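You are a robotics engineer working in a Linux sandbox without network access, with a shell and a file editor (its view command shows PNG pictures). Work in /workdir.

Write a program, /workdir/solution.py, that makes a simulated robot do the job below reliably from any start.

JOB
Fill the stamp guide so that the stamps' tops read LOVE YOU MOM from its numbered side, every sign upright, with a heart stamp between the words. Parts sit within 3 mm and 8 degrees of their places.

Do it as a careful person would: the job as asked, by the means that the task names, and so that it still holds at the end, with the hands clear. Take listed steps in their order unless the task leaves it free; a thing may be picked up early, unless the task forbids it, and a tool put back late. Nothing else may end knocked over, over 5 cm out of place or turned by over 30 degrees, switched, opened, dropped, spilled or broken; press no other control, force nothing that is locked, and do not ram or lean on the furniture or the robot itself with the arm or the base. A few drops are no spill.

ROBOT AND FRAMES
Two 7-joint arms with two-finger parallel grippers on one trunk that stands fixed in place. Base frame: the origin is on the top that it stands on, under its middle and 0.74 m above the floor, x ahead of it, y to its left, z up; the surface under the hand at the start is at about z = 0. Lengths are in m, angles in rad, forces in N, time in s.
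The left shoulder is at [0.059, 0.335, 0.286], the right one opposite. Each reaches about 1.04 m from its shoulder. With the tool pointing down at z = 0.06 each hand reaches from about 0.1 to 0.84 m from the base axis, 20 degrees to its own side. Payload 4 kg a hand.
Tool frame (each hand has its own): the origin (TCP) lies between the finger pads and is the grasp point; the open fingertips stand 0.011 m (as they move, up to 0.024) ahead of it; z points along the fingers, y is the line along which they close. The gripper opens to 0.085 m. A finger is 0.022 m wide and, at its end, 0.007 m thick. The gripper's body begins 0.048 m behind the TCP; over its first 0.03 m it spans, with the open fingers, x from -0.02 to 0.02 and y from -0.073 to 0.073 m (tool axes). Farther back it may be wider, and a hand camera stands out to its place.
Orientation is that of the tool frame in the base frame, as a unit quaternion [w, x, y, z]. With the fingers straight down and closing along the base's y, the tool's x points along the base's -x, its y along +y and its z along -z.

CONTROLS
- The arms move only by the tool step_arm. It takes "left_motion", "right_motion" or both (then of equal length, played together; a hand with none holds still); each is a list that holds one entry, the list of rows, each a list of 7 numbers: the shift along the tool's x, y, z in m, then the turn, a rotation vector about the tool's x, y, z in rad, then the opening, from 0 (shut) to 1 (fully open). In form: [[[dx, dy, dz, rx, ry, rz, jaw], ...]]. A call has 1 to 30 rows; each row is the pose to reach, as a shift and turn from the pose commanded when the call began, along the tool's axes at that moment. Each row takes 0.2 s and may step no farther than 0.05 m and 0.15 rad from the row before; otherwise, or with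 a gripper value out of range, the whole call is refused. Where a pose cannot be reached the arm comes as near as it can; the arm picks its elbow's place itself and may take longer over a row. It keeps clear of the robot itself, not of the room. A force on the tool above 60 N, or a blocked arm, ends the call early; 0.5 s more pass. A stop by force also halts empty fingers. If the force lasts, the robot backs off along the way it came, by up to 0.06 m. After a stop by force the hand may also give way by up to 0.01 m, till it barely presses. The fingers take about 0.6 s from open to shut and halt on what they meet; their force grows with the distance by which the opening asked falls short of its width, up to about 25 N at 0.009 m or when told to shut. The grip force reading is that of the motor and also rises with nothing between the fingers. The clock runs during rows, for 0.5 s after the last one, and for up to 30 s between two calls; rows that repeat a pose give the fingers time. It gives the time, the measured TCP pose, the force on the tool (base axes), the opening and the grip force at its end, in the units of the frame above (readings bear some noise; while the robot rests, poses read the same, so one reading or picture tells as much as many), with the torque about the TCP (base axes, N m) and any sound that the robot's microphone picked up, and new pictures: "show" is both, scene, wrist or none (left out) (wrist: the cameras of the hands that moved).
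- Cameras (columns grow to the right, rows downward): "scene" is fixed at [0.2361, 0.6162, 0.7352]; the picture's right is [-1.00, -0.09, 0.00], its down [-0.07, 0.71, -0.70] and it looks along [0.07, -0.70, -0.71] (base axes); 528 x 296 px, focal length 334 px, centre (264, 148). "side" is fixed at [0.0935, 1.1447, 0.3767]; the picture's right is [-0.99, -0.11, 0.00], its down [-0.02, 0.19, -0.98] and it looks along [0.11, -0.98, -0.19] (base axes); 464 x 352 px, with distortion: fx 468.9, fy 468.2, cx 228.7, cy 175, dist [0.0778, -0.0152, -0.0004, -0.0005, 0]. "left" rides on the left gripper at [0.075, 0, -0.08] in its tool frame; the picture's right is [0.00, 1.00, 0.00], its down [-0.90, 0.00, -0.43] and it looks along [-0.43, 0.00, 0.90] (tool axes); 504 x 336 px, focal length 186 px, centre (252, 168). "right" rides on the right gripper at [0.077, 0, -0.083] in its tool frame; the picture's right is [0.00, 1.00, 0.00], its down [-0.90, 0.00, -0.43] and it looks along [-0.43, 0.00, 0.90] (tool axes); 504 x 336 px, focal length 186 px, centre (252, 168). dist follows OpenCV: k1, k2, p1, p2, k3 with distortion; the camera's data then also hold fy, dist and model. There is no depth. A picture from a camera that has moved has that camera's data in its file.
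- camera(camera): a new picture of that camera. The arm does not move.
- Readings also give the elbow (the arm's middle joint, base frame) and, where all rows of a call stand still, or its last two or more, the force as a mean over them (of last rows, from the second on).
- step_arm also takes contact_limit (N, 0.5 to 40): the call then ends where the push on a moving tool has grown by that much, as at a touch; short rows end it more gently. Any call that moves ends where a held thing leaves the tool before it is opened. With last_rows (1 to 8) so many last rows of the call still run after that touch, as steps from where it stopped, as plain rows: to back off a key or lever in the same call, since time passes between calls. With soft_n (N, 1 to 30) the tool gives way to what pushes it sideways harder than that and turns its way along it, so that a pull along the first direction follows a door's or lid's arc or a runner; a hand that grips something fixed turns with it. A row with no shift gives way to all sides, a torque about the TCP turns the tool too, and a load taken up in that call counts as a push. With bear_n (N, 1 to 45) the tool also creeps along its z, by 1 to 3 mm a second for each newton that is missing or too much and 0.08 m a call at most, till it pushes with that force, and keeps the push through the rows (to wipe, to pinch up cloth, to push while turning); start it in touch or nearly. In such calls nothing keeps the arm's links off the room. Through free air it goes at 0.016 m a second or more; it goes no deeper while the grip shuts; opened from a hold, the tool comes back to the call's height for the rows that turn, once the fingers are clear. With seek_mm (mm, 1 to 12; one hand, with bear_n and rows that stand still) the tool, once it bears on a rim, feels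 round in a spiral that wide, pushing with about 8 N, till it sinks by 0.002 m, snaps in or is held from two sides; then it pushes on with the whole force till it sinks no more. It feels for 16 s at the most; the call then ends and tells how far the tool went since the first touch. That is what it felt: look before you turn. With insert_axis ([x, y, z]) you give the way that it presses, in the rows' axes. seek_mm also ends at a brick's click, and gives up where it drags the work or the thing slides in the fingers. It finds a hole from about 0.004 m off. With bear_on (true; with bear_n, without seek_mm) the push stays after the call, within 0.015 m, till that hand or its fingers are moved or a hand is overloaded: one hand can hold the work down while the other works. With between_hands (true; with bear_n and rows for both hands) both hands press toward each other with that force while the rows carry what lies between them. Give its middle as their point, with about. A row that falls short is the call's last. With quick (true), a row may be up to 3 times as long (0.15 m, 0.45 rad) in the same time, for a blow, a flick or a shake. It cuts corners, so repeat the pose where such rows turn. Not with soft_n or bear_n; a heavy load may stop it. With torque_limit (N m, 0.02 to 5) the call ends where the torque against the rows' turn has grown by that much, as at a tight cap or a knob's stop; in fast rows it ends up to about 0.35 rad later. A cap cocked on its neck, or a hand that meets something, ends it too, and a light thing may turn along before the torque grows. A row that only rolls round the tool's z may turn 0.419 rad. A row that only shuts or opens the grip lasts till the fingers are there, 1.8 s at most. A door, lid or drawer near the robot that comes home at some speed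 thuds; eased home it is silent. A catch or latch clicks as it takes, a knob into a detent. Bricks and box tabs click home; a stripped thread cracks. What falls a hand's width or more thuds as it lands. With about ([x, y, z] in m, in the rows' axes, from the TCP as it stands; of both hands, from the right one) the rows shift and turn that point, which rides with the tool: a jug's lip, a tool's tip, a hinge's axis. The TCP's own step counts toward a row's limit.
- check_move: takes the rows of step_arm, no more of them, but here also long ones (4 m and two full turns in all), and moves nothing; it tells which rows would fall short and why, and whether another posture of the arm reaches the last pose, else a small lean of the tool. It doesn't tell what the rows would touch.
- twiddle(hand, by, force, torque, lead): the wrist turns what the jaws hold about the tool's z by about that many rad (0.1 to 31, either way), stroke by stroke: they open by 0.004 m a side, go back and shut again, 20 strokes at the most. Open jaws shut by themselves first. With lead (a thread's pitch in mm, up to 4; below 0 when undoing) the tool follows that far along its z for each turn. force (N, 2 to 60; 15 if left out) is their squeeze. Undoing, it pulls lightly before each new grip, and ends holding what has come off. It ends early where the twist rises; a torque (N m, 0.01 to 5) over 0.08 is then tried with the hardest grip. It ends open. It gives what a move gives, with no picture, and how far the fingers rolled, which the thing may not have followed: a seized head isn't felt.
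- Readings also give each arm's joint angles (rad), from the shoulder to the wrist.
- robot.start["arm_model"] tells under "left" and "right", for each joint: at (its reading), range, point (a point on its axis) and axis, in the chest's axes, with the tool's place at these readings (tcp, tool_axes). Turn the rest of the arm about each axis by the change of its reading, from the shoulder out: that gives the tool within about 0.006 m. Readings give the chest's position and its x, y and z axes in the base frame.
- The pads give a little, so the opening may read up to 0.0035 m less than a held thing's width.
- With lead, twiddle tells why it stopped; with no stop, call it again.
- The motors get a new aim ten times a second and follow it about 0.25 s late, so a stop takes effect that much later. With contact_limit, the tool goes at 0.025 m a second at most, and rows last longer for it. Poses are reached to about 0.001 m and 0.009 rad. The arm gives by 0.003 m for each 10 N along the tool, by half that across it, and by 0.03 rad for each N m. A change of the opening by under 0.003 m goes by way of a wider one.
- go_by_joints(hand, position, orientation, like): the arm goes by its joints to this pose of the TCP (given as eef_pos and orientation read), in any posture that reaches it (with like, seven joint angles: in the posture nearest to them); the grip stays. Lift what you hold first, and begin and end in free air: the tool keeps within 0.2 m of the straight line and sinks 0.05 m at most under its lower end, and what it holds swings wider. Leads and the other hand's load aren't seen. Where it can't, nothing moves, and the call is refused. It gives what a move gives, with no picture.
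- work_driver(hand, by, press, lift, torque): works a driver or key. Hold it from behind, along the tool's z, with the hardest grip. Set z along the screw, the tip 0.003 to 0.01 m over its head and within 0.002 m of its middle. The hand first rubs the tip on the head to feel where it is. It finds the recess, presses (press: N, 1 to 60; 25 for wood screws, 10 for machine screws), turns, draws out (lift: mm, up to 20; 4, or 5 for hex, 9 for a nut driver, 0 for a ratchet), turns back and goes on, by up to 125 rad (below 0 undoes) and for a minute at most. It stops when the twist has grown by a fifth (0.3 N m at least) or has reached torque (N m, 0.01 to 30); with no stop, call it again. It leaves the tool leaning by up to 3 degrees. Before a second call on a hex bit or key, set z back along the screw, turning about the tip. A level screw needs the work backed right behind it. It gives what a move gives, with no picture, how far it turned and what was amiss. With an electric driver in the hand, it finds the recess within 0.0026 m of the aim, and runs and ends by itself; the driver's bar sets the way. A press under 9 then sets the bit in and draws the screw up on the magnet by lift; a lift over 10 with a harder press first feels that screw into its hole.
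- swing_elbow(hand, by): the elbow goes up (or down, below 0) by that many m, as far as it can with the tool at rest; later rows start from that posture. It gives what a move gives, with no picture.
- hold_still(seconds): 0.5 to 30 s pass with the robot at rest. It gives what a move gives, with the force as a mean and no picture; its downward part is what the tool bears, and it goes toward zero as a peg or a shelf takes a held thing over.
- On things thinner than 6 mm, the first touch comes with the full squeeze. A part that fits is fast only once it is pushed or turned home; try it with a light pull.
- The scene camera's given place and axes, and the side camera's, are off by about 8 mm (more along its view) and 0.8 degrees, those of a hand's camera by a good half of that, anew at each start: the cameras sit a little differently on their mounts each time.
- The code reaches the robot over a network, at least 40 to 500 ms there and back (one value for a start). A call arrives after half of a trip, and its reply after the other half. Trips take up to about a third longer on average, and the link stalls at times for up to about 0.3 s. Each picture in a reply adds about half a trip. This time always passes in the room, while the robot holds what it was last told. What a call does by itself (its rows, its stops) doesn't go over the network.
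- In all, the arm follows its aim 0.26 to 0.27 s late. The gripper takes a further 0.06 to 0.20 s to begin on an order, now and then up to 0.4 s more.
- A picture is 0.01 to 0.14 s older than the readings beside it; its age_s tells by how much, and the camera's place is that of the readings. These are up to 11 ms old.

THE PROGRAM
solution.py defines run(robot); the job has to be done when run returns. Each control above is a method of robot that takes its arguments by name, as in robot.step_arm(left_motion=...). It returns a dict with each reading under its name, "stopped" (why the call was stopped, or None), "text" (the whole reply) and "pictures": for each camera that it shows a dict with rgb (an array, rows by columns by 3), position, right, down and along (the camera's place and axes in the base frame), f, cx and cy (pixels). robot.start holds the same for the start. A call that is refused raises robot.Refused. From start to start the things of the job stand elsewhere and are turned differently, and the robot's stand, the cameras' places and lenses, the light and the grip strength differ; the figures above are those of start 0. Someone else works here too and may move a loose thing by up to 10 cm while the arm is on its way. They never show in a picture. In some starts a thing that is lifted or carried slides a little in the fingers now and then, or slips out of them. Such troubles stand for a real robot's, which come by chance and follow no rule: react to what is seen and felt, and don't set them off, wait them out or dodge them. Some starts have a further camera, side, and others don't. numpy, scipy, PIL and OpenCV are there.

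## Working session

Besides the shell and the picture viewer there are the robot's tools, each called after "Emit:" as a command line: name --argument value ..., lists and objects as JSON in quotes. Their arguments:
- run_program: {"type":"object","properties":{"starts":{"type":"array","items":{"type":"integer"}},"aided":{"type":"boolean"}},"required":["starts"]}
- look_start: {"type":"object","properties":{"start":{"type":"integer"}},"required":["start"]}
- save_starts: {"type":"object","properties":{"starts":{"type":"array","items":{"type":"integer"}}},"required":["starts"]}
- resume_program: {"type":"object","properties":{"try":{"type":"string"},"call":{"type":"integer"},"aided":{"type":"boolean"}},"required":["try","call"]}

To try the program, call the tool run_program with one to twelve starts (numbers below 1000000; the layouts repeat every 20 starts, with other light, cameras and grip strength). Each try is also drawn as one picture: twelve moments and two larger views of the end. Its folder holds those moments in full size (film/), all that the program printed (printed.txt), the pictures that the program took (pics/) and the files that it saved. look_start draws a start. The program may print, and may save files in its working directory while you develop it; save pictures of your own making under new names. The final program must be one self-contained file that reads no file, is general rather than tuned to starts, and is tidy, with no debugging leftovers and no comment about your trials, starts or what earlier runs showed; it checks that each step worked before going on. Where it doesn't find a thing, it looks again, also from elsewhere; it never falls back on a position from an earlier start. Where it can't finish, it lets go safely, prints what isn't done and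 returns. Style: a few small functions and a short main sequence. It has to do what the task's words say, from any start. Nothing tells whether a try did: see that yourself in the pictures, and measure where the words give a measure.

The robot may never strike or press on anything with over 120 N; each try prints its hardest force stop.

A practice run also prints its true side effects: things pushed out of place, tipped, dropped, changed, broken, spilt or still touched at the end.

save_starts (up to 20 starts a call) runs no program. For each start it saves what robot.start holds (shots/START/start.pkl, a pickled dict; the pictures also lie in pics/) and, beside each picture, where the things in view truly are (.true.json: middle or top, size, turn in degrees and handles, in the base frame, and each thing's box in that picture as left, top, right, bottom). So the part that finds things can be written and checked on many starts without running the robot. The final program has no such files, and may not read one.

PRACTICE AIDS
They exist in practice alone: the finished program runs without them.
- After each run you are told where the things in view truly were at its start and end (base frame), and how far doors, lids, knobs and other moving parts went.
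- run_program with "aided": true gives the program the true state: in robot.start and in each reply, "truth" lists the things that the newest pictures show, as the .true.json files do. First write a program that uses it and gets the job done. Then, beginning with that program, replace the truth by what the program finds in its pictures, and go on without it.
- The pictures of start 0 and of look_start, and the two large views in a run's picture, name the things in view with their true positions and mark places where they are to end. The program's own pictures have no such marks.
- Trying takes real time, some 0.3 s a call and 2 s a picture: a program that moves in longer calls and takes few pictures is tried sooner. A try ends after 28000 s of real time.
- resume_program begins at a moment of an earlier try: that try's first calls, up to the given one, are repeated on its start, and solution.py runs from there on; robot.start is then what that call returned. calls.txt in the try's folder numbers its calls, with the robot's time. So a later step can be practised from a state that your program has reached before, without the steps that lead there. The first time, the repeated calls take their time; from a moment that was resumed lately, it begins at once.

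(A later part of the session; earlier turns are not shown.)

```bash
    return places.reshape(-1, 3)[votes.argmax()] if votes.max() > 0.2 else None


def fit_stray(views, guide, stamps, place):
    """The pose of a fallen stamp near this place, from its outline in several views. Either end may be its top."""
    parts = []
    for view, (evidence, depth) in zip(views, stray_evidence(views, guide, stamps)):
        rays = view.rays()
        used = np.linalg.norm(np.cross(rays, place - view.eye), axis=-1) < 0.045 * np.linalg.norm(rays, axis=-1)
        used &= (np.indices(used.shape).sum(0) % 2 == 0) & (evidence != 0)
        parts.append((np.tile(view.eye, (used.sum(), 1)), rays[used], evidence[used], depth[used]))
    eyes, rays, evidence, depth = map(np.concatenate, zip(*parts))

    def posed(x):
        axes = Rotation.from_euler("ZYZ", x[3:]).as_matrix()
        return Pose(x[:3] + axes[:, 2] * LENGTH / 2, axes)

    def covered(x):
        return ray_depths(eyes, rays, posed(x), STAMP_BOX) < depth

    def cost(x):
        sunk = max(0, floor_at(guide, x[:3]) - posed(x).point(box_points(STAMP_BOX, 1))[:, 2].min())
        return 1e5 * sunk - evidence[covered(x)].sum()

    area = [(middle - 0.02, middle + 0.02) for middle in place[:2]]
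    lying = floor_at(guide, place) + WIDTH / 2
    flat = differential_evolution(cost, area + [(lying, lying), (0, 4), (np.pi / 2,) * 2, (0, 0)],
                                  maxiter=40, polish=False, seed=0)
    free = differential_evolution(cost, area + [(lying, 0.07), (0, 7), (0, 1.7), (-1, 1)],
                                  maxiter=70, popsize=12, polish=False, seed=0)
    best = flat if flat.fun < 0.93 * free.fun else free
    log("fit_stray flat", flat.x, flat.fun, "free", free.x, free.fun, evidence[covered(best.x)].mean())  #DEV
    return posed(best.x) if -best.fun > 60 * len(views) and evidence[covered(best.x)].mean() > 0.4 else None


def floor_at(guide, point):
    return MAT_Z if outside(MAT, guide.local(point)) < 0.005 else 0.0


'''
open(f,'w').write(s)
f='src/a_head.py'; s=open(f).read()
s=s.replace("from scipy import ndimage","from scipy import ndimage, stats").replace("import least_squares","import differential_evolution, least_squares")
open(f,'w').write(s)
f='src/b_see.py'; s=open(f).read()
s=s.replace("BLUR = 0.95\n","BLUR = 0.95\nINK_HALF = 0.0068\n")
open(f,'w').write(s)
E
cat > src/c_move.py <<'E'
# ---------------------------------------------------------------- moving

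def tool_axes(yaw, pitch=0.0):
    """The tool pointing down, turned by yaw, and pitched so that its camera side rises."""
    return turn(yaw * UP) @ DOWNWARD @ turn([0, pitch, 0])


def lean_and_yaw(tool):
    """A tool's turn as four numbers: its lean from straight down, as a rotation vector, and its yaw."""
    pivot = np.cross(-UP, tool.axes[:, 2])
    lean = pivot * np.arctan2(np.linalg.norm(pivot), -tool.axes[2, 2]) / (np.linalg.norm(pivot) + 1e-12)
    return np.r_[lean, Pose(tool.at, turn(-lean) @ tool.axes).yaw]


class Hand:
    """One arm. Its tool is the pose as measured, its aim the pose as commanded."""

    def __init__(self, robot, name):
        self.robot, self.name, self.side = robot, name, 1 if name == "left" else -1
        self.shoulder = SHOULDER * [1, self.side, 1]
        self.read(robot.start)
        self.aim, self.opening = self.tool, FULL_OPENING
        picture = robot.start["pictures"][name]
        self.mount = np.r_[(picture["position"] - self.tool.at) @ camera_axes(picture), 0, 0, 0]

    def read(self, reply):
        axes = Rotation.from_quat(np.roll(reply[self.name + "_orientation"], -1)).as_matrix()
        self.reply, self.width = reply, reply[self.name + "_width"]
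        self.tool = Pose(np.array(reply[self.name + "_eef_pos"]), axes)

    @property
    def holding(self):
        return self.opening == 0 and self.width > WIDTH - 0.005

    def bearing(self, point):
        return np.arctan2(*(point - self.shoulder)[1::-1])

    def way(self, target, via=(), speed=0.17):
        """Poses 0.2 s apart to the target, turning the way round that the wrist allows, eased at both ends."""
        start = lean_and_yaw(self.aim)
        change = lean_and_yaw(target) - start
        change[3] = wrap(change[3])
        swing = wrap(self.bearing(target.at) - self.bearing(self.aim.at))
        wound = change[3] - swing - self.side * self.reply[self.name + "_joint angles"][6]
        if abs(wound) > np.pi + 0.15:
            change[3] -= 2 * np.pi * np.sign(wound)
        corners = np.array([self.aim.at, *via, target.at])
        gone = np.r_[0, np.cumsum(np.linalg.norm(np.diff(corners, axis=0), axis=1) + 1e-9)]
        count = int(max(gone[-1] / (0.2 * speed), (np.linalg.norm(change[:3]) + abs(change[3])) / 0.14)) + 1
        poses = []
        for share in np.r_[(np.arange(count) + 0.5) / count, 1]:
            turned = start + share * change
            poses.append(Pose(np.array([np.interp(share * gone[-1], gone, axis) for axis in corners.T]),
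                              turn(turned[:3]) @ tool_axes(turned[3])))
        return poses

    def motion(self, poses):
        steps = [self.aim.inverse() @ pose for pose in poses]
        rows = [np.r_[step.at, Rotation.from_matrix(step.axes).as_rotvec(), self.opening / FULL_OPENING].tolist()
                for step in steps]
        return {self.name + "_motion": [rows]}

    def can_reach(self, target):
        return "fall short" not in self.robot.check_move(**self.motion(self.way(target)[::-3][::-1]))["text"]

    def move(self, target, via=(), speed=0.17, **options):
        """Moves the tool to the target, and tells whether it got there without a stop."""
        poses = self.way(target, via, speed)
        for first in range(0, len(poses), 22):
            part = poses[first:first + 22]
            self.read(self.robot.step_arm(**self.motion(part), **options))
            error = part[-1].inverse() @ self.tool
            log("  mv", self.name[0], self.reply["clock"], self.tool.at, "e", np.round((self.tool.at - part[-1].at) * 1e3, 1), "ly", lean_and_yaw(self.tool)[[0, 1, 3]].round(2), "w", self.width, "F", self.reply[self.name + "_wrist_force"], "q", self.reply[self.name + "_joint angles"][2:])  #DEV
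            if self.reply["stopped"] or not self.tool.near(part[-1], 0.008, 3):
                self.aim = self.tool
                return False
            self.aim = part[-1] @ Pose(0.25 * error.at, turn(0.25 * Rotation.from_matrix(error.axes).as_rotvec()))
        return True

    def go(self, target, **options):
        if not self.move(target, **options):
            raise Trouble(self.reply["stopped"] or f"the {self.name} hand fell short")

    def rise(self):
        if self.tool.at[2] < TRAVEL_Z - 0.005:
            self.go(self.aim.at_height(TRAVEL_Z), speed=0.08)

    def travel(self, target):
        """Goes to the target over the tops of the stamps."""
        self.rise()
        self.go(target.at_height(max(target.at[2], TRAVEL_Z)))
        if target.at[2] < TRAVEL_Z:
            self.go(target, speed=0.1)

    def feel_down(self, z, force=5):
        """Lowers the tool to this height, and tells whether it touched something on the way."""
        return not self.move(self.aim.at_height(z), contact_limit=force)

    def set_jaws(self, opening):
        self.opening = opening
        self.move(self.aim)

    def look(self):
        self.move(self.aim, show="wrist")
        return View(self.reply["pictures"][self.name], self.tool, self.width, self.mount)

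    def look_from(self, eye, yaw, pitch=0.0):
        """A view with the camera at this point, or as near to it as the elbow folds."""
        axes = tool_axes(yaw, pitch)
        tool = Pose(eye - axes @ [0.077, 0, -0.083], axes)
        while np.linalg.norm(tool.point(-WRIST * UP) - self.shoulder) < REACH[0] + 0.01:
            tool = tool.shifted([0.005, 0, 0])
        self.travel(tool)
        return self.look()

    def park(self):
        spot = Pose(np.array([0.36, 0.42 * self.side, 0.25]), tool_axes(self.side * np.pi / 2))
        if not self.tool.near(spot, 0.02, 10):
            self.rise()
            self.go(spot, via=[at_height(0.7 * self.aim.at + 0.3 * spot.at, max(self.aim.at[2], 0.2))])


E
cat > src/d_bench.py <<'E'
# ---------------------------------------------------------------- keeping track of the things

class Bench:
    """The hands, and where the guide and the stamps were last seen."""

    def __init__(self, robot):
        self.hands = [Hand(robot, "left"), Hand(robot, "right")]
        self.guide, self.stamps, self.total = None, [], 0

    def use(self, hand):
        for other in self.hands:
            if other is not hand:
                other.park()
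        return hand

    def hands_by_distance(self, point):
        return sorted(self.hands, key=lambda hand: apart(point, hand.shoulder) + 0.3 * apart(point, hand.tool.at))

    def hand_for(self, point):
        return self.use(self.hands_by_distance(point)[0])

    def seat(self, slot):
        """Where the stamp of this slot, counted from 0, belongs."""
        along = (slot - (len(PHRASE) - 1) / 2) * PITCH
        return Pose(self.guide.point([along, 0, CARD_Z + LENGTH]), self.guide.axes, PHRASE[slot])

    def stamp_at(self, goal, distance=0.0025, degrees=6):
        return next((stamp for stamp in self.stamps if stamp.sign == goal.sign and stamp.near(goal, distance, degrees)),
                    None)

    def open_slots(self):
        return [slot for slot in range(len(PHRASE)) if not (self.guide and self.stamp_at(self.seat(slot)))]

    def loose(self, sign, point):
        """The stamp with this sign that is nearest to the point and not in its slot yet."""
        seated = [self.stamp_at(self.seat(slot)) for slot in range(len(PHRASE))]
        return min((stamp for stamp in self.stamps if stamp.sign == sign and stamp not in seated),
                   key=lambda stamp: apart(stamp.at, point), default=None)

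    def note(self, view):
        """Takes over the standing stamps that a view shows, and forgets those that it should show but doesn't."""
        found = find_standing(view, self.guide)
        unseen = [old for old in self.stamps if all(apart(old.at, new.at) > 0.012 for new in found)]
        log("  see", " ".join(f"{s.sign}{s.match * 100:.0f}" + ("" if any(apart(o.at, s.at) < .003 and o.sign == s.sign for o in self.stamps) else f"NEW{s.at.round(3)}") for s in found), *[f"FORGET {s.sign}{s.at.round(3)}" for s in unseen if s.upright and view.sees_plainly(s.at)])  #DEV
        self.stamps = found + [old for old in unseen if not (old.upright and view.sees_plainly(old.at))]
        return view

    def overview(self):
        """A view from high up that shows the guide."""
        for x, y in ((0.3, 0.03), (0.4, 0.2), (0.4, -0.2), (0.45, 0.0)):
            hand = self.hand_for([x, y])
            view = hand.look_from(np.array([x, y, 0.4]), 0.3 * hand.side, 0.3)
            self.guide = spot_guide(view)
            if self.guide:
                return hand, view
        raise Trouble("the guide is not to be seen")

    def calibrate(self, hand):
        """Finds how the hand's camera really sits, from views of the stamps on its side."""
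        middle = min((self.guide.point([way * 0.23, 0.03, 0]) for way in (-1, 1)), key=lambda p: apart(p, hand.shoulder))
        views, stations = [], ((-0.04, 0.05, 0.25, 0.5, 0.3), (0.03, -0.07, 0.2, 1.6, 0), (0.07, 0, 0.19, 3.1, -0.15),
                               (0, 0.07, 0.22, 4.6, 0.1), (0.02, 0, 0.2, 3.9, 0), (0, -0.03, 0.21, 2.3, 0.1))
        for x, y, z, yaw, pitch in stations:
            views.append(self.use(hand).look_from(middle + [x, hand.side * y, z], hand.side * yaw, pitch))
            mount = solve_mount(views, hand.mount) if len(views) >= 4 else None
            if mount is not None:
                hand.mount = mount
                return
        raise Trouble(f"the views of the {hand.name} camera do not agree")

    def measure_guide(self):
        for height in (0.21, 0.23, 0.25):
            eye = self.guide.point([0, STRIP.low, height])
            guide = fit_guide(self.hand_for(eye).look_from(eye, self.guide.yaw + np.pi / 2, 0.3), self.guide)
            if guide:
                self.guide = guide
                return
            self.overview()
        raise Trouble("the guide's number strip is not to be seen")

    def get_bearings(self):
        viewer, view = self.overview()
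        for hand in self.hands:
            self.calibrate(hand)
        view.remount(viewer.mount)
        self.guide = spot_guide(view) or self.guide
        self.measure_guide()
        self.survey()
        self.total = len(self.stamps)

    def survey(self, offsets=(0.0,)):
        """Looks over the whole mat, and returns each hand's views."""
        views = {hand: [] for hand in self.hands}
        for along, across in itertools.product((0.27, 0.09, -0.09, -0.27), offsets):
            eye = self.guide.point([along, across, 0.25])
            hand = self.hand_for(eye)
            hand.rise()
            hand.opening = FULL_OPENING
            views[hand].append(self.note(hand.look_from(eye, hand.side * np.pi / 2, 0.35)))
        log("survey", len(self.stamps), "".join(s.sign for s in self.stamps))  #DEV
        return [group for group in views.values() if group]

    def find_fallen(self, groups):
        """A stamp that does not stand, if the views of a survey hint at one and closer ones bear it out."""
        for views in groups:
            checked = []
            while len(checked) < 3 and (place := spot_stray(views, self.guide, self.stamps, checked)) is not None:
                checked.append(place)
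                stamp = self.examine(place)
                if stamp:
                    return stamp
        return None

    def examine(self, place):
        """The fallen stamp at this place, with its sign and its turn if its top can be seen."""
        hand = self.hand_for(place)
        hand.rise()
        hand.opening, yaw = FULL_OPENING, hand.side * np.pi / 2
        views = [self.note(hand.look_from(at_height(place, 0.205) + [x, hand.side * y, 0], yaw, pitch))
                 for x, y, pitch in ((0, -0.1, 0), (0.1, 0, 0.2), (0, 0.08, 0.35), (-0.1, 0, 0.2))]
        body = fit_stray(views, self.guide, self.stamps, place)
        for end in (body, body @ Pose(-LENGTH * UP, DOWNWARD)) if body else ():
            if end.axes[2, 2] > -0.3:
                eye = at_height(end.at + 0.14 * end.axes[:, 2], 0.175)
                view = hand.look_from(eye, np.arctan2(*(end.at - eye)[1::-1]))
                tops = find_tops(view, end, 0.025, least=0.8)
                log("end", end.at, [(t.sign, t.match) for t in tops])  #DEV
                if tops:
                    quarters = round((end.inverse() @ tops[0]).yaw / (np.pi / 2))
                    return end @ Pose(np.zeros(3), turn(quarters * np.pi / 2 * UP), tops[0].sign)
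        return body


E
cat > src/e_plan.py <<'E'
# ---------------------------------------------------------------- planning

Plan = namedtuple("Plan", "hand grip opening goal")


def obstacles(bench, stamp):
    """Points on everything but this stamp."""
    solids = [other.point(box_points(STAMP_BOX, 0.005)) for other in bench.stamps if other is not stamp]
    tops = [box_points(((-part.end, part.low, part.z), (part.end, part.high, part.z)), 0.006) for part in (BASE, FRAME)]
    return np.vstack(solids + [bench.guide.point(top[::2]) for top in tops])


def clearance(tool, opening, points):
    """The gripper's least distance from the points; 0 if it would touch the mat."""
    boxes = np.array(gripper_boxes(opening))
    if min(tool.point(box_points(box, 1))[:, 2].min() for box in boxes[-3:]) < MAT_Z + 0.008:
        return 0.0
    local = tool.local(points)[:, None]
    return np.linalg.norm(local - np.clip(local, boxes[:, 0], boxes[:, 1]), axis=-1).min()


def strain(bench, hand, tool):
    """How awkward a pose is for the arm; infinite if the wrist can't be there or would be far off the mat."""
    wrist, turned = tool.point(-WRIST * UP), lean_and_yaw(tool)
    lean, twist = np.linalg.norm(turned[:3]), abs(wrap(turned[3] - np.pi - hand.bearing(tool.at)))
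    inward = (tool.at - wrist) @ turn(hand.bearing(tool.at) * UP)[:, 0]
    if (not REACH[0] < np.linalg.norm(wrist - hand.shoulder) < REACH[1] or lean > 1.0 or inward > 0.06
            or bench.guide.local(wrist)[1] > MAT.high + 0.08 or abs(bench.guide.local(wrist)[0]) > MAT.end + 0.2):
        return np.inf
    return 2 * lean + 0.03 * twist ** 3


def grips(stamp, quarters, pitches):
    """Poses of the tool in a stamp's axes, reaching as far over it as what it rests on allows."""
    lowest = stamp.point(box_points(STAMP_BOX, 1))[:, 2].min()
    for quarter, pitch in itertools.product(quarters, pitches):
        axes = tool_axes(quarter * np.pi / 2, pitch)
        grip = Pose(-(0.009 + 0.01 * np.sin(pitch) ** 2) * UP - (TIPS - 0.009) * axes[:, 2], axes)
        tool = stamp @ grip
        if tool.axes[2, 2] < -0.5:
            tips = tool.point(lattice([-0.011, 0.011], [-0.02, 0.02]) + TIPS * UP)[..., 2].min()
            yield grip.shifted(axes[:, 2] * max(0, lowest + 0.003 - tips) / tool.axes[2, 2])


def best_plan(bench, stamp, goals, quarters=range(4), pitches=np.radians(np.arange(-150, 151, 10)), snug=False):
    """The easiest way to take the stamp to one of the goals. At a snug goal the room is known to suffice."""
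    points, plans = obstacles(bench, stamp), []
    hands = bench.hands_by_distance(stamp.at)
    for hand, grip in itertools.product(hands, grips(stamp, quarters, pitches)):
        effort = strain(bench, hand, stamp @ grip) + hands.index(hand)
        if effort == np.inf or hand.side * stamp.at[1] < -0.15 or stamp.upright and grip.axes[2, 0] < -0.2:
            continue
        room, opening = max((min(clearance(stamp @ grip, opening, points), (opening - WIDTH) / 2), opening)
                            for opening in (0.02, 0.023, 0.026, 0.03))
        if room > 0.0003:
            plans += [(effort + 0.003 / room + strain(bench, hand, goal @ grip) + 3 * apart(goal.at, stamp.at),
                       Plan(hand, grip, opening, goal)) for goal in goals]
    plans = (plan for effort, plan in sorted(plans, key=lambda pair: pair[0])
             if effort < np.inf and (snug or clearance(plan.goal @ plan.grip, 0.03, points) > 0.004))
    return next((plan for plan in itertools.islice(plans, 12)
                 if all(bench.use(plan.hand).can_reach(pose @ plan.grip) for pose in (stamp, plan.goal))), None)


def free_room(bench, points, stamp=None):
    """How far points are from the guide, the mat's edge and all stamps but this one."""
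    local = bench.guide.local(points)
    room = np.minimum(outside(BASE, local), -outside(MAT, local))
    for other in bench.stamps:
        if other is not stamp:
            for end in (other.at, other.point(-LENGTH * UP)):
                room = np.minimum(room, np.linalg.norm((points - end)[..., :2], axis=-1) - 0.01)
    return room


def free_spots(bench, near, stamp=None):
    """Roomy places on the mat within easy reach, some way apart, the nearest first."""
    places = bench.guide.point(lattice(span(MAT.end, 0.01), span(MAT.high, 0.01)).reshape(-1, 3))
    places = np.array([place for place in places if min(apart(place, hand.shoulder) for hand in bench.hands) > 0.28])
    room, spots = free_room(bench, places, stamp), []
    for place in sorted(places[room >= min(0.04, room.max())], key=lambda place: apart(place, near)):
        if all(apart(place, spot) > 0.05 for spot in spots):
            spots.append(place)
    return spots[:10]


def plan_stopover(bench, stamp):
    """A way to stand the stamp on a free spot or, failing that, to lay it where it can be stood up from."""
    spots = free_spots(bench, stamp.at, stamp)
    standing = [Pose(at_height(spot, MAT_Z + LENGTH), turn((stamp.yaw + yaw) * UP), stamp.sign)
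                for spot in spots for yaw in np.radians(np.arange(0, 360, 30))]
    lying = []
    for spot, way, roll in itertools.product(spots, (-1, 1), range(4)):
        across = bench.hands_by_distance(spot)[0].bearing(spot) + way * np.pi / 2
        axes = Rotation.from_euler("ZYZ", [across, np.pi / 2, roll * np.pi / 2]).as_matrix()
        lying.append(Pose(at_height(spot, MAT_Z + WIDTH / 2) + axes[:, 2] * LENGTH / 2, axes, stamp.sign))
    plan = stamp.sign and best_plan(bench, stamp, standing) or best_plan(bench, stamp, lying)
    if not plan:
        raise Trouble("there is no room to grip a stamp")
    return plan


def route(bench, start, end):
    """Two corners of a way that keeps a carried stamp over the free mat as far as it can."""
    corners = bench.guide.point(lattice(span(0.33, 0.015), span(0.105, 0.015)).reshape(-1, 3))
    corners = corners[[min(apart(corner, hand.shoulder) for hand in bench.hands) > 0.25 for corner in corners]]
    corners = corners[[apart(start, c) + apart(c, end) < apart(start, end) + 0.18 for c in corners]]
    corners = np.vstack([at_height(start, 0), at_height(end, 0), corners[free_room(bench, corners) > 0.015]])
    legs = corners[None] - corners[:, None]
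    risks = [np.clip(1 - free_room(bench, corners[:, None] + share * legs) / 0.035, 0, 1) ** 2
             for share in np.linspace(0.025, 0.975, 20)]
    costs = np.linalg.norm(legs, axis=-1) * (1 + 12 * np.mean(risks, 0))
    first, second = np.unravel_index((costs[0][:, None] + costs + costs[1]).argmin(), costs.shape)
    return [at_height(corners[first], TRAVEL_Z), at_height(corners[second], TRAVEL_Z)]


E
cat > src/f_work.py <<'E'
# ---------------------------------------------------------------- handling the stamps

def pick_up(bench, stamp, plan):
    """Grips the stamp, and returns its pose in the tool's axes."""
    hand, tool = bench.use(plan.hand), stamp @ plan.grip
    log("PICK", stamp.sign, stamp.at, np.degrees(stamp.yaw), hand.name, "open", plan.opening, "lean", lean_and_yaw(tool).round(2), "goal", plan.goal.at)  #DEV
    above = UP - tool.axes[:, 1] * tool.axes[2, 1]
    hand.rise()
    hand.opening = plan.opening
    hand.travel(tool.shifted(above * max(0.03, 0.08 - tool.at[2])))
    if stamp.upright:
        bench.stamps.remove(stamp)
        bench.note(hand.look())
        stamp = bench.stamp_at(stamp, 0.008, 15)
        if not stamp or clearance(stamp @ plan.grip, plan.opening, obstacles(bench, stamp)) == 0:
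            raise Trouble("a stamp is no longer where it was")
    hand.go(stamp @ plan.grip, contact_limit=5)
    bench.stamps = [other for other in bench.stamps if other is not stamp]
    hand.set_jaws(0)
    if not hand.holding:
        raise Trouble("the fingers shut on nothing")
    held = hand.tool.inverse() @ stamp
    return Pose(held.at * [1, 0, 1], plan.grip.axes.T, stamp.sign)


def carry(bench, stamp, plan):
    """Takes the stamp to above its goal, and returns its pose in the tool's axes."""
    target = (plan.goal @ plan.grip).at_height(TRAVEL_Z)
    held = pick_up(bench, stamp, plan)
    via = route(bench, plan.hand.tool.at, target.at)
    plan.hand.rise()
    plan.hand.go(target, via=via, speed=0.1)
    return held


def let_go(hand, opening=0.026):
    hand.set_jaws(max(opening, hand.width + 0.008))
    hand.rise()


def set_down(hand, z):
    """Lowers the held stamp till it rests, which should be with the TCP at this height, and lets go."""
    hand.go(hand.aim.at_height(z + 0.02), speed=0.08)
    hand.feel_down(z - 0.005, force=4)
    let_go(hand, 0.032)


def line_up(hand, held, seat):
    """Brings the held stamp's foot over its seat."""
    for _ in range(3):
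        miss = at_height(seat.at - (hand.tool @ held).point(-LENGTH * UP), 0)
        if np.linalg.norm(miss) < 0.0005:
            return
        hand.go(hand.aim.shifted(0.8 * miss))


def insert(hand, held, seat):
    """Lowers the held stamp into its slot, and lets go once it stands on the card."""
    view = hand.look()
    seen = fit_top(view, hand.tool @ held, (0, 1, 4, 5), INK_HALF)
    rel = (hand.tool @ held).inverse() @ seen; log("HELD", (seen.at - (hand.tool @ held).at) @ hand.tool.axes * 1e3, np.degrees(Rotation.from_matrix(rel.axes).as_rotvec()).round(1), seen.match)  #DEV
    if seen.match < 0.85 or not seen.near(hand.tool @ held, 0.0015, 6):
        raise Trouble("the stamp has slid in the fingers")
    seated_z = seat.at[2] + held.at[2]
    line_up(hand, held, seat)
    if hand.feel_down(seated_z + RIM_Z - CARD_Z + 0.002):
        raise Trouble("something is in the way above the slot")
    line_up(hand, held, seat)
    touched = hand.feel_down(seated_z - 0.003)
    log("INS", touched, (hand.tool.at[2] - seated_z) * 1e3)  #DEV
    if hand.holding and hand.tool.at[2] > seated_z + 0.002:
        hand.move(hand.aim, bear_n=8, seek_mm=3)
        hand.aim = hand.tool
        log("SEEK", (hand.tool.at[2] - seated_z) * 1e3)  #DEV
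    if not touched or hand.tool.at[2] > seated_z + 0.007:
        raise Trouble("the stamp did not go into its slot")
    let_go(hand)


def stop_over(bench, stamp):
    """Moves a stamp to a free spot, from where it can be gripped in a better way."""
    plan = plan_stopover(bench, stamp)
    carry(bench, stamp, plan)
    set_down(plan.hand, (plan.goal @ plan.grip).at[2])
    bench.note(plan.hand.look_from(at_height(plan.goal.at, 0.2), lean_and_yaw(plan.hand.tool)[3]))
    return plan.goal


def bring(bench, goal, into_slot):
    """Takes the nearest loose stamp with the goal's sign there, or one step nearer to it."""
    stamp = bench.loose(goal.sign, goal.at)
    if not stamp:
        raise Trouble(f"no loose stamp shows {goal.sign}")
    plan = best_plan(bench, stamp, [goal], (1, 3) if into_slot else range(4), [0], snug=into_slot)
    if not plan:
        goal = stop_over(bench, stamp)
    else:
        held = carry(bench, stamp, plan)
        if into_slot:
            insert(plan.hand, held, goal)
        else:
            set_down(plan.hand, (goal @ plan.grip).at[2])
        bench.note(plan.hand.look())
    if not bench.stamp_at(goal, 0.01, 20):
        raise Trouble("a stamp does not stand where it was put")


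def free_hands(bench):
    """Stands whatever the hands still hold on a free spot, and lifts them clear."""
    for hand in bench.hands:
        with contextlib.suppress(Trouble):
            hand.rise()
            if hand.holding:
                spot = at_height(free_spots(bench, hand.tool.at)[0], TRAVEL_Z)
                hand.go(Pose(spot, hand.aim.axes), via=route(bench, hand.tool.at, spot), speed=0.1)
        if hand.holding:
            hand.feel_down(MAT_Z + TIPS, force=4)
            let_go(hand, 0.032)
        hand.rise()


def put_right(bench):
    """Looks over the mat after a mishap, stands up what has fallen and puts back spare stamps that were hit."""
    free_hands(bench)
    for _ in range(8):
        views = bench.survey()
        if len(bench.stamps) >= bench.total:
            break
        fallen = bench.find_fallen(views) or bench.find_fallen(bench.survey((-0.08, 0.12)))
        if not fallen:
            break
        stop_over(bench, fallen)


def fill_guide(bench):
    """Fills the slots in their order till a last look over the mat finds nothing amiss."""
    mishaps, in_order = 0, True
    while mishaps < 30:
        try:
            if not in_order:
                put_right(bench)
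            while bench.open_slots():
                bring(bench, bench.seat(bench.open_slots()[0]), into_slot=True)
            put_right(bench)
            if not bench.open_slots():
                return
            raise Trouble("the guide does not read as it should")
        except Trouble as trouble:
            log("TROUBLE", trouble)  #DEV
            mishaps, in_order = mishaps + 1, False


def run(robot):
    bench = Bench(robot)
    try:
        bench.get_bearings()
        fill_guide(bench)
    except (Trouble, robot.Refused) as trouble:
        print("Stopped:", trouble)
    free_hands(bench)
    for hand in bench.hands:
        hand.park()
    if bench.open_slots():
        print("Not done: slots", [slot + 1 for slot in bench.open_slots()])
E
python3 - <<'E'
f='/workdir/src/a_head.py'; s=open(f).read()
s=s.replace("import functools","import contextlib\nimport functools")
open(f,'w').write(s)
f='/workdir/src/b_see.py'; s=open(f).read()
s=s.replace('''    if len(sightings) - len(marks) < 10 or np.median(abs(fit.fun)) > 0.4:
        raise Trouble("the hand camera's views do not agree")
    return fit.x[:6]''','''    return fit.x[:6] if len(sightings) - len(marks) >= 12 and np.median(abs(fit.fun)) < 0.3 else None''')
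s=s.replace("The camera mount under which all views agree on where the stamps stand.","The camera mount under which the views agree on where the stamps stand, or None if there is none.")
open(f,'w').write(s)
f='/workdir/dev/t8.py'; s=open(f).read()
s=s[:s.index("                v=View(")]+'''                tool=Pose(np.array(last[h+'_eef_pos']),Rotation.from_quat(np.roll(last[h+'_orientation'],-1)).as_matrix())
                V[i+1]=lambda p=p,tool=tool,w=last[h+'_width'],h=h: View(p,tool,w,M[h])
    return st,rec,V
def true_guide(run):
    for l in open(f'/workdir/runs/{run}/log.txt'):
        m=re.match(r'\\[(\\d+)\\] guide \\[(.*?)\\]',l)
        if m: p=np.array(m[2].split(),float); return Pose(np.array([round(p[0]/.05)*.05,round((p[1]+.013)/.05)*.05-.013,0]),turn(-np.pi/2*UP))
'''
open(f,'w').write(s)
E
python3 dev/build.py dev; cat > dev/t10.py <<'E'
from t8 import *
sol._LOG[0]=sys.stdout
for run in ('005_start2','005_start3'):
    st,rec,V=load(run); g=true_guide(run)
    class R: start=st; check_move=staticmethod(lambda **k:{'text':''})
    b=Bench(R); b.guide=g; b.use=lambda h:h
    spot_guide(V[4]()); fit_guide(V[20](),g.shifted([.003,.004,0]))
    for i in list(V)[1:10:2]: b.note(V[i]())
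    for k in range(3):
        t=time.time(); s=b.loose(PHRASE[k],b.seat(k).at); p=best_plan(b,s,[b.seat(k)],(1,3),[0],True); t1=time.time(); p2=plan_stopover(b,s); t2=time.time(); b.stamps.remove(s); r=route(b,s.at,b.seat(k).at)
        print(s.at,p.hand.name,p.opening,p2.goal.at,r,t1-t,t2-t1,time.time()-t2)
    for i in list(V)[-12:]: b.note(V[i]())
E
export OMP_NUM_THREADS=1 OPENBLAS_NUM_THREADS=1; python3 dev/t10.py | cut -c1-330
```

```text
[0] spot [0.3491 0.0377 0.    ] 0.8818
[0] guide [0.35   0.0373 0.    ] -89.7684 len -0.64 res 0.12
[0]   see *100NEW[0.378 0.241 0.046] L97NEW[0.429 0.228 0.046] M97NEW[0.298 0.238 0.046] N97NEW[0.369 0.337 0.046] O96NEW[0.309 0.337 0.046] A98NEW[0.31  0.282 0.046] O98NEW[0.369 0.282 0.046]
[0]   see *100 O99 A97 N99 O98 M95
[0]   see O99NEW[ 0.311 -0.152  0.046] E97NEW[ 0.43  -0.151  0.046] L98 R98NEW[ 0.37  -0.152  0.046]
[0]   see E98 T97NEW[ 0.43  -0.208  0.046] R99 O99 D97NEW[ 0.31  -0.208  0.046] Y98NEW[ 0.43  -0.263  0.046] U98NEW[ 0.31  -0.263  0.046] M96NEW[ 0.37  -0.208  0.046] S95NEW[ 0.37  -0.263  0.046]
[0]   see Y98 U99 T97 R97 M96 E95 S98 D98 O98
[0.4282 0.2264 0.046 ] left 0.03 [0.43  0.227 0.046] [array([0.425, 0.217, 0.112]), array([0.365, 0.202, 0.112])] 0.016087055206298828 0.3019700050354004 0.20350956916809082
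[0.3695 0.2822 0.046 ] left 0.023 [0.4   0.287 0.046] [array([0.35 , 0.277, 0.112]), array([0.335, 0.247, 0.112])] 0.015581130981445312 0.28019094467163086 0.33399391174316406Traceback (most recent call last):
  File "/workdir/dev/t10.py", line 10, in <module>
    t=time.time(); s=b.loose(PHRASE[k],b.seat(k).at); p=best_plan(b,s,[b.seat(k)],(1,3),[0],True); t1=time.time(); p2=plan_stopover(b,s); t2=time.time(); b.stamps.remove(s); r=route(b,s.at,b.seat(k).at)
                                                        ~~~~~~~~~^^^^^^^^^^^^^^^^^^^^^^^^^^^^^^^^
  File "/workdir/dev/sol.py", line 778, in best_plan
    hands = bench.hands_by_distance(stamp.at)
                                    ^^^^^^^^
AttributeError: 'NoneType' object has no attribute 'at'
```

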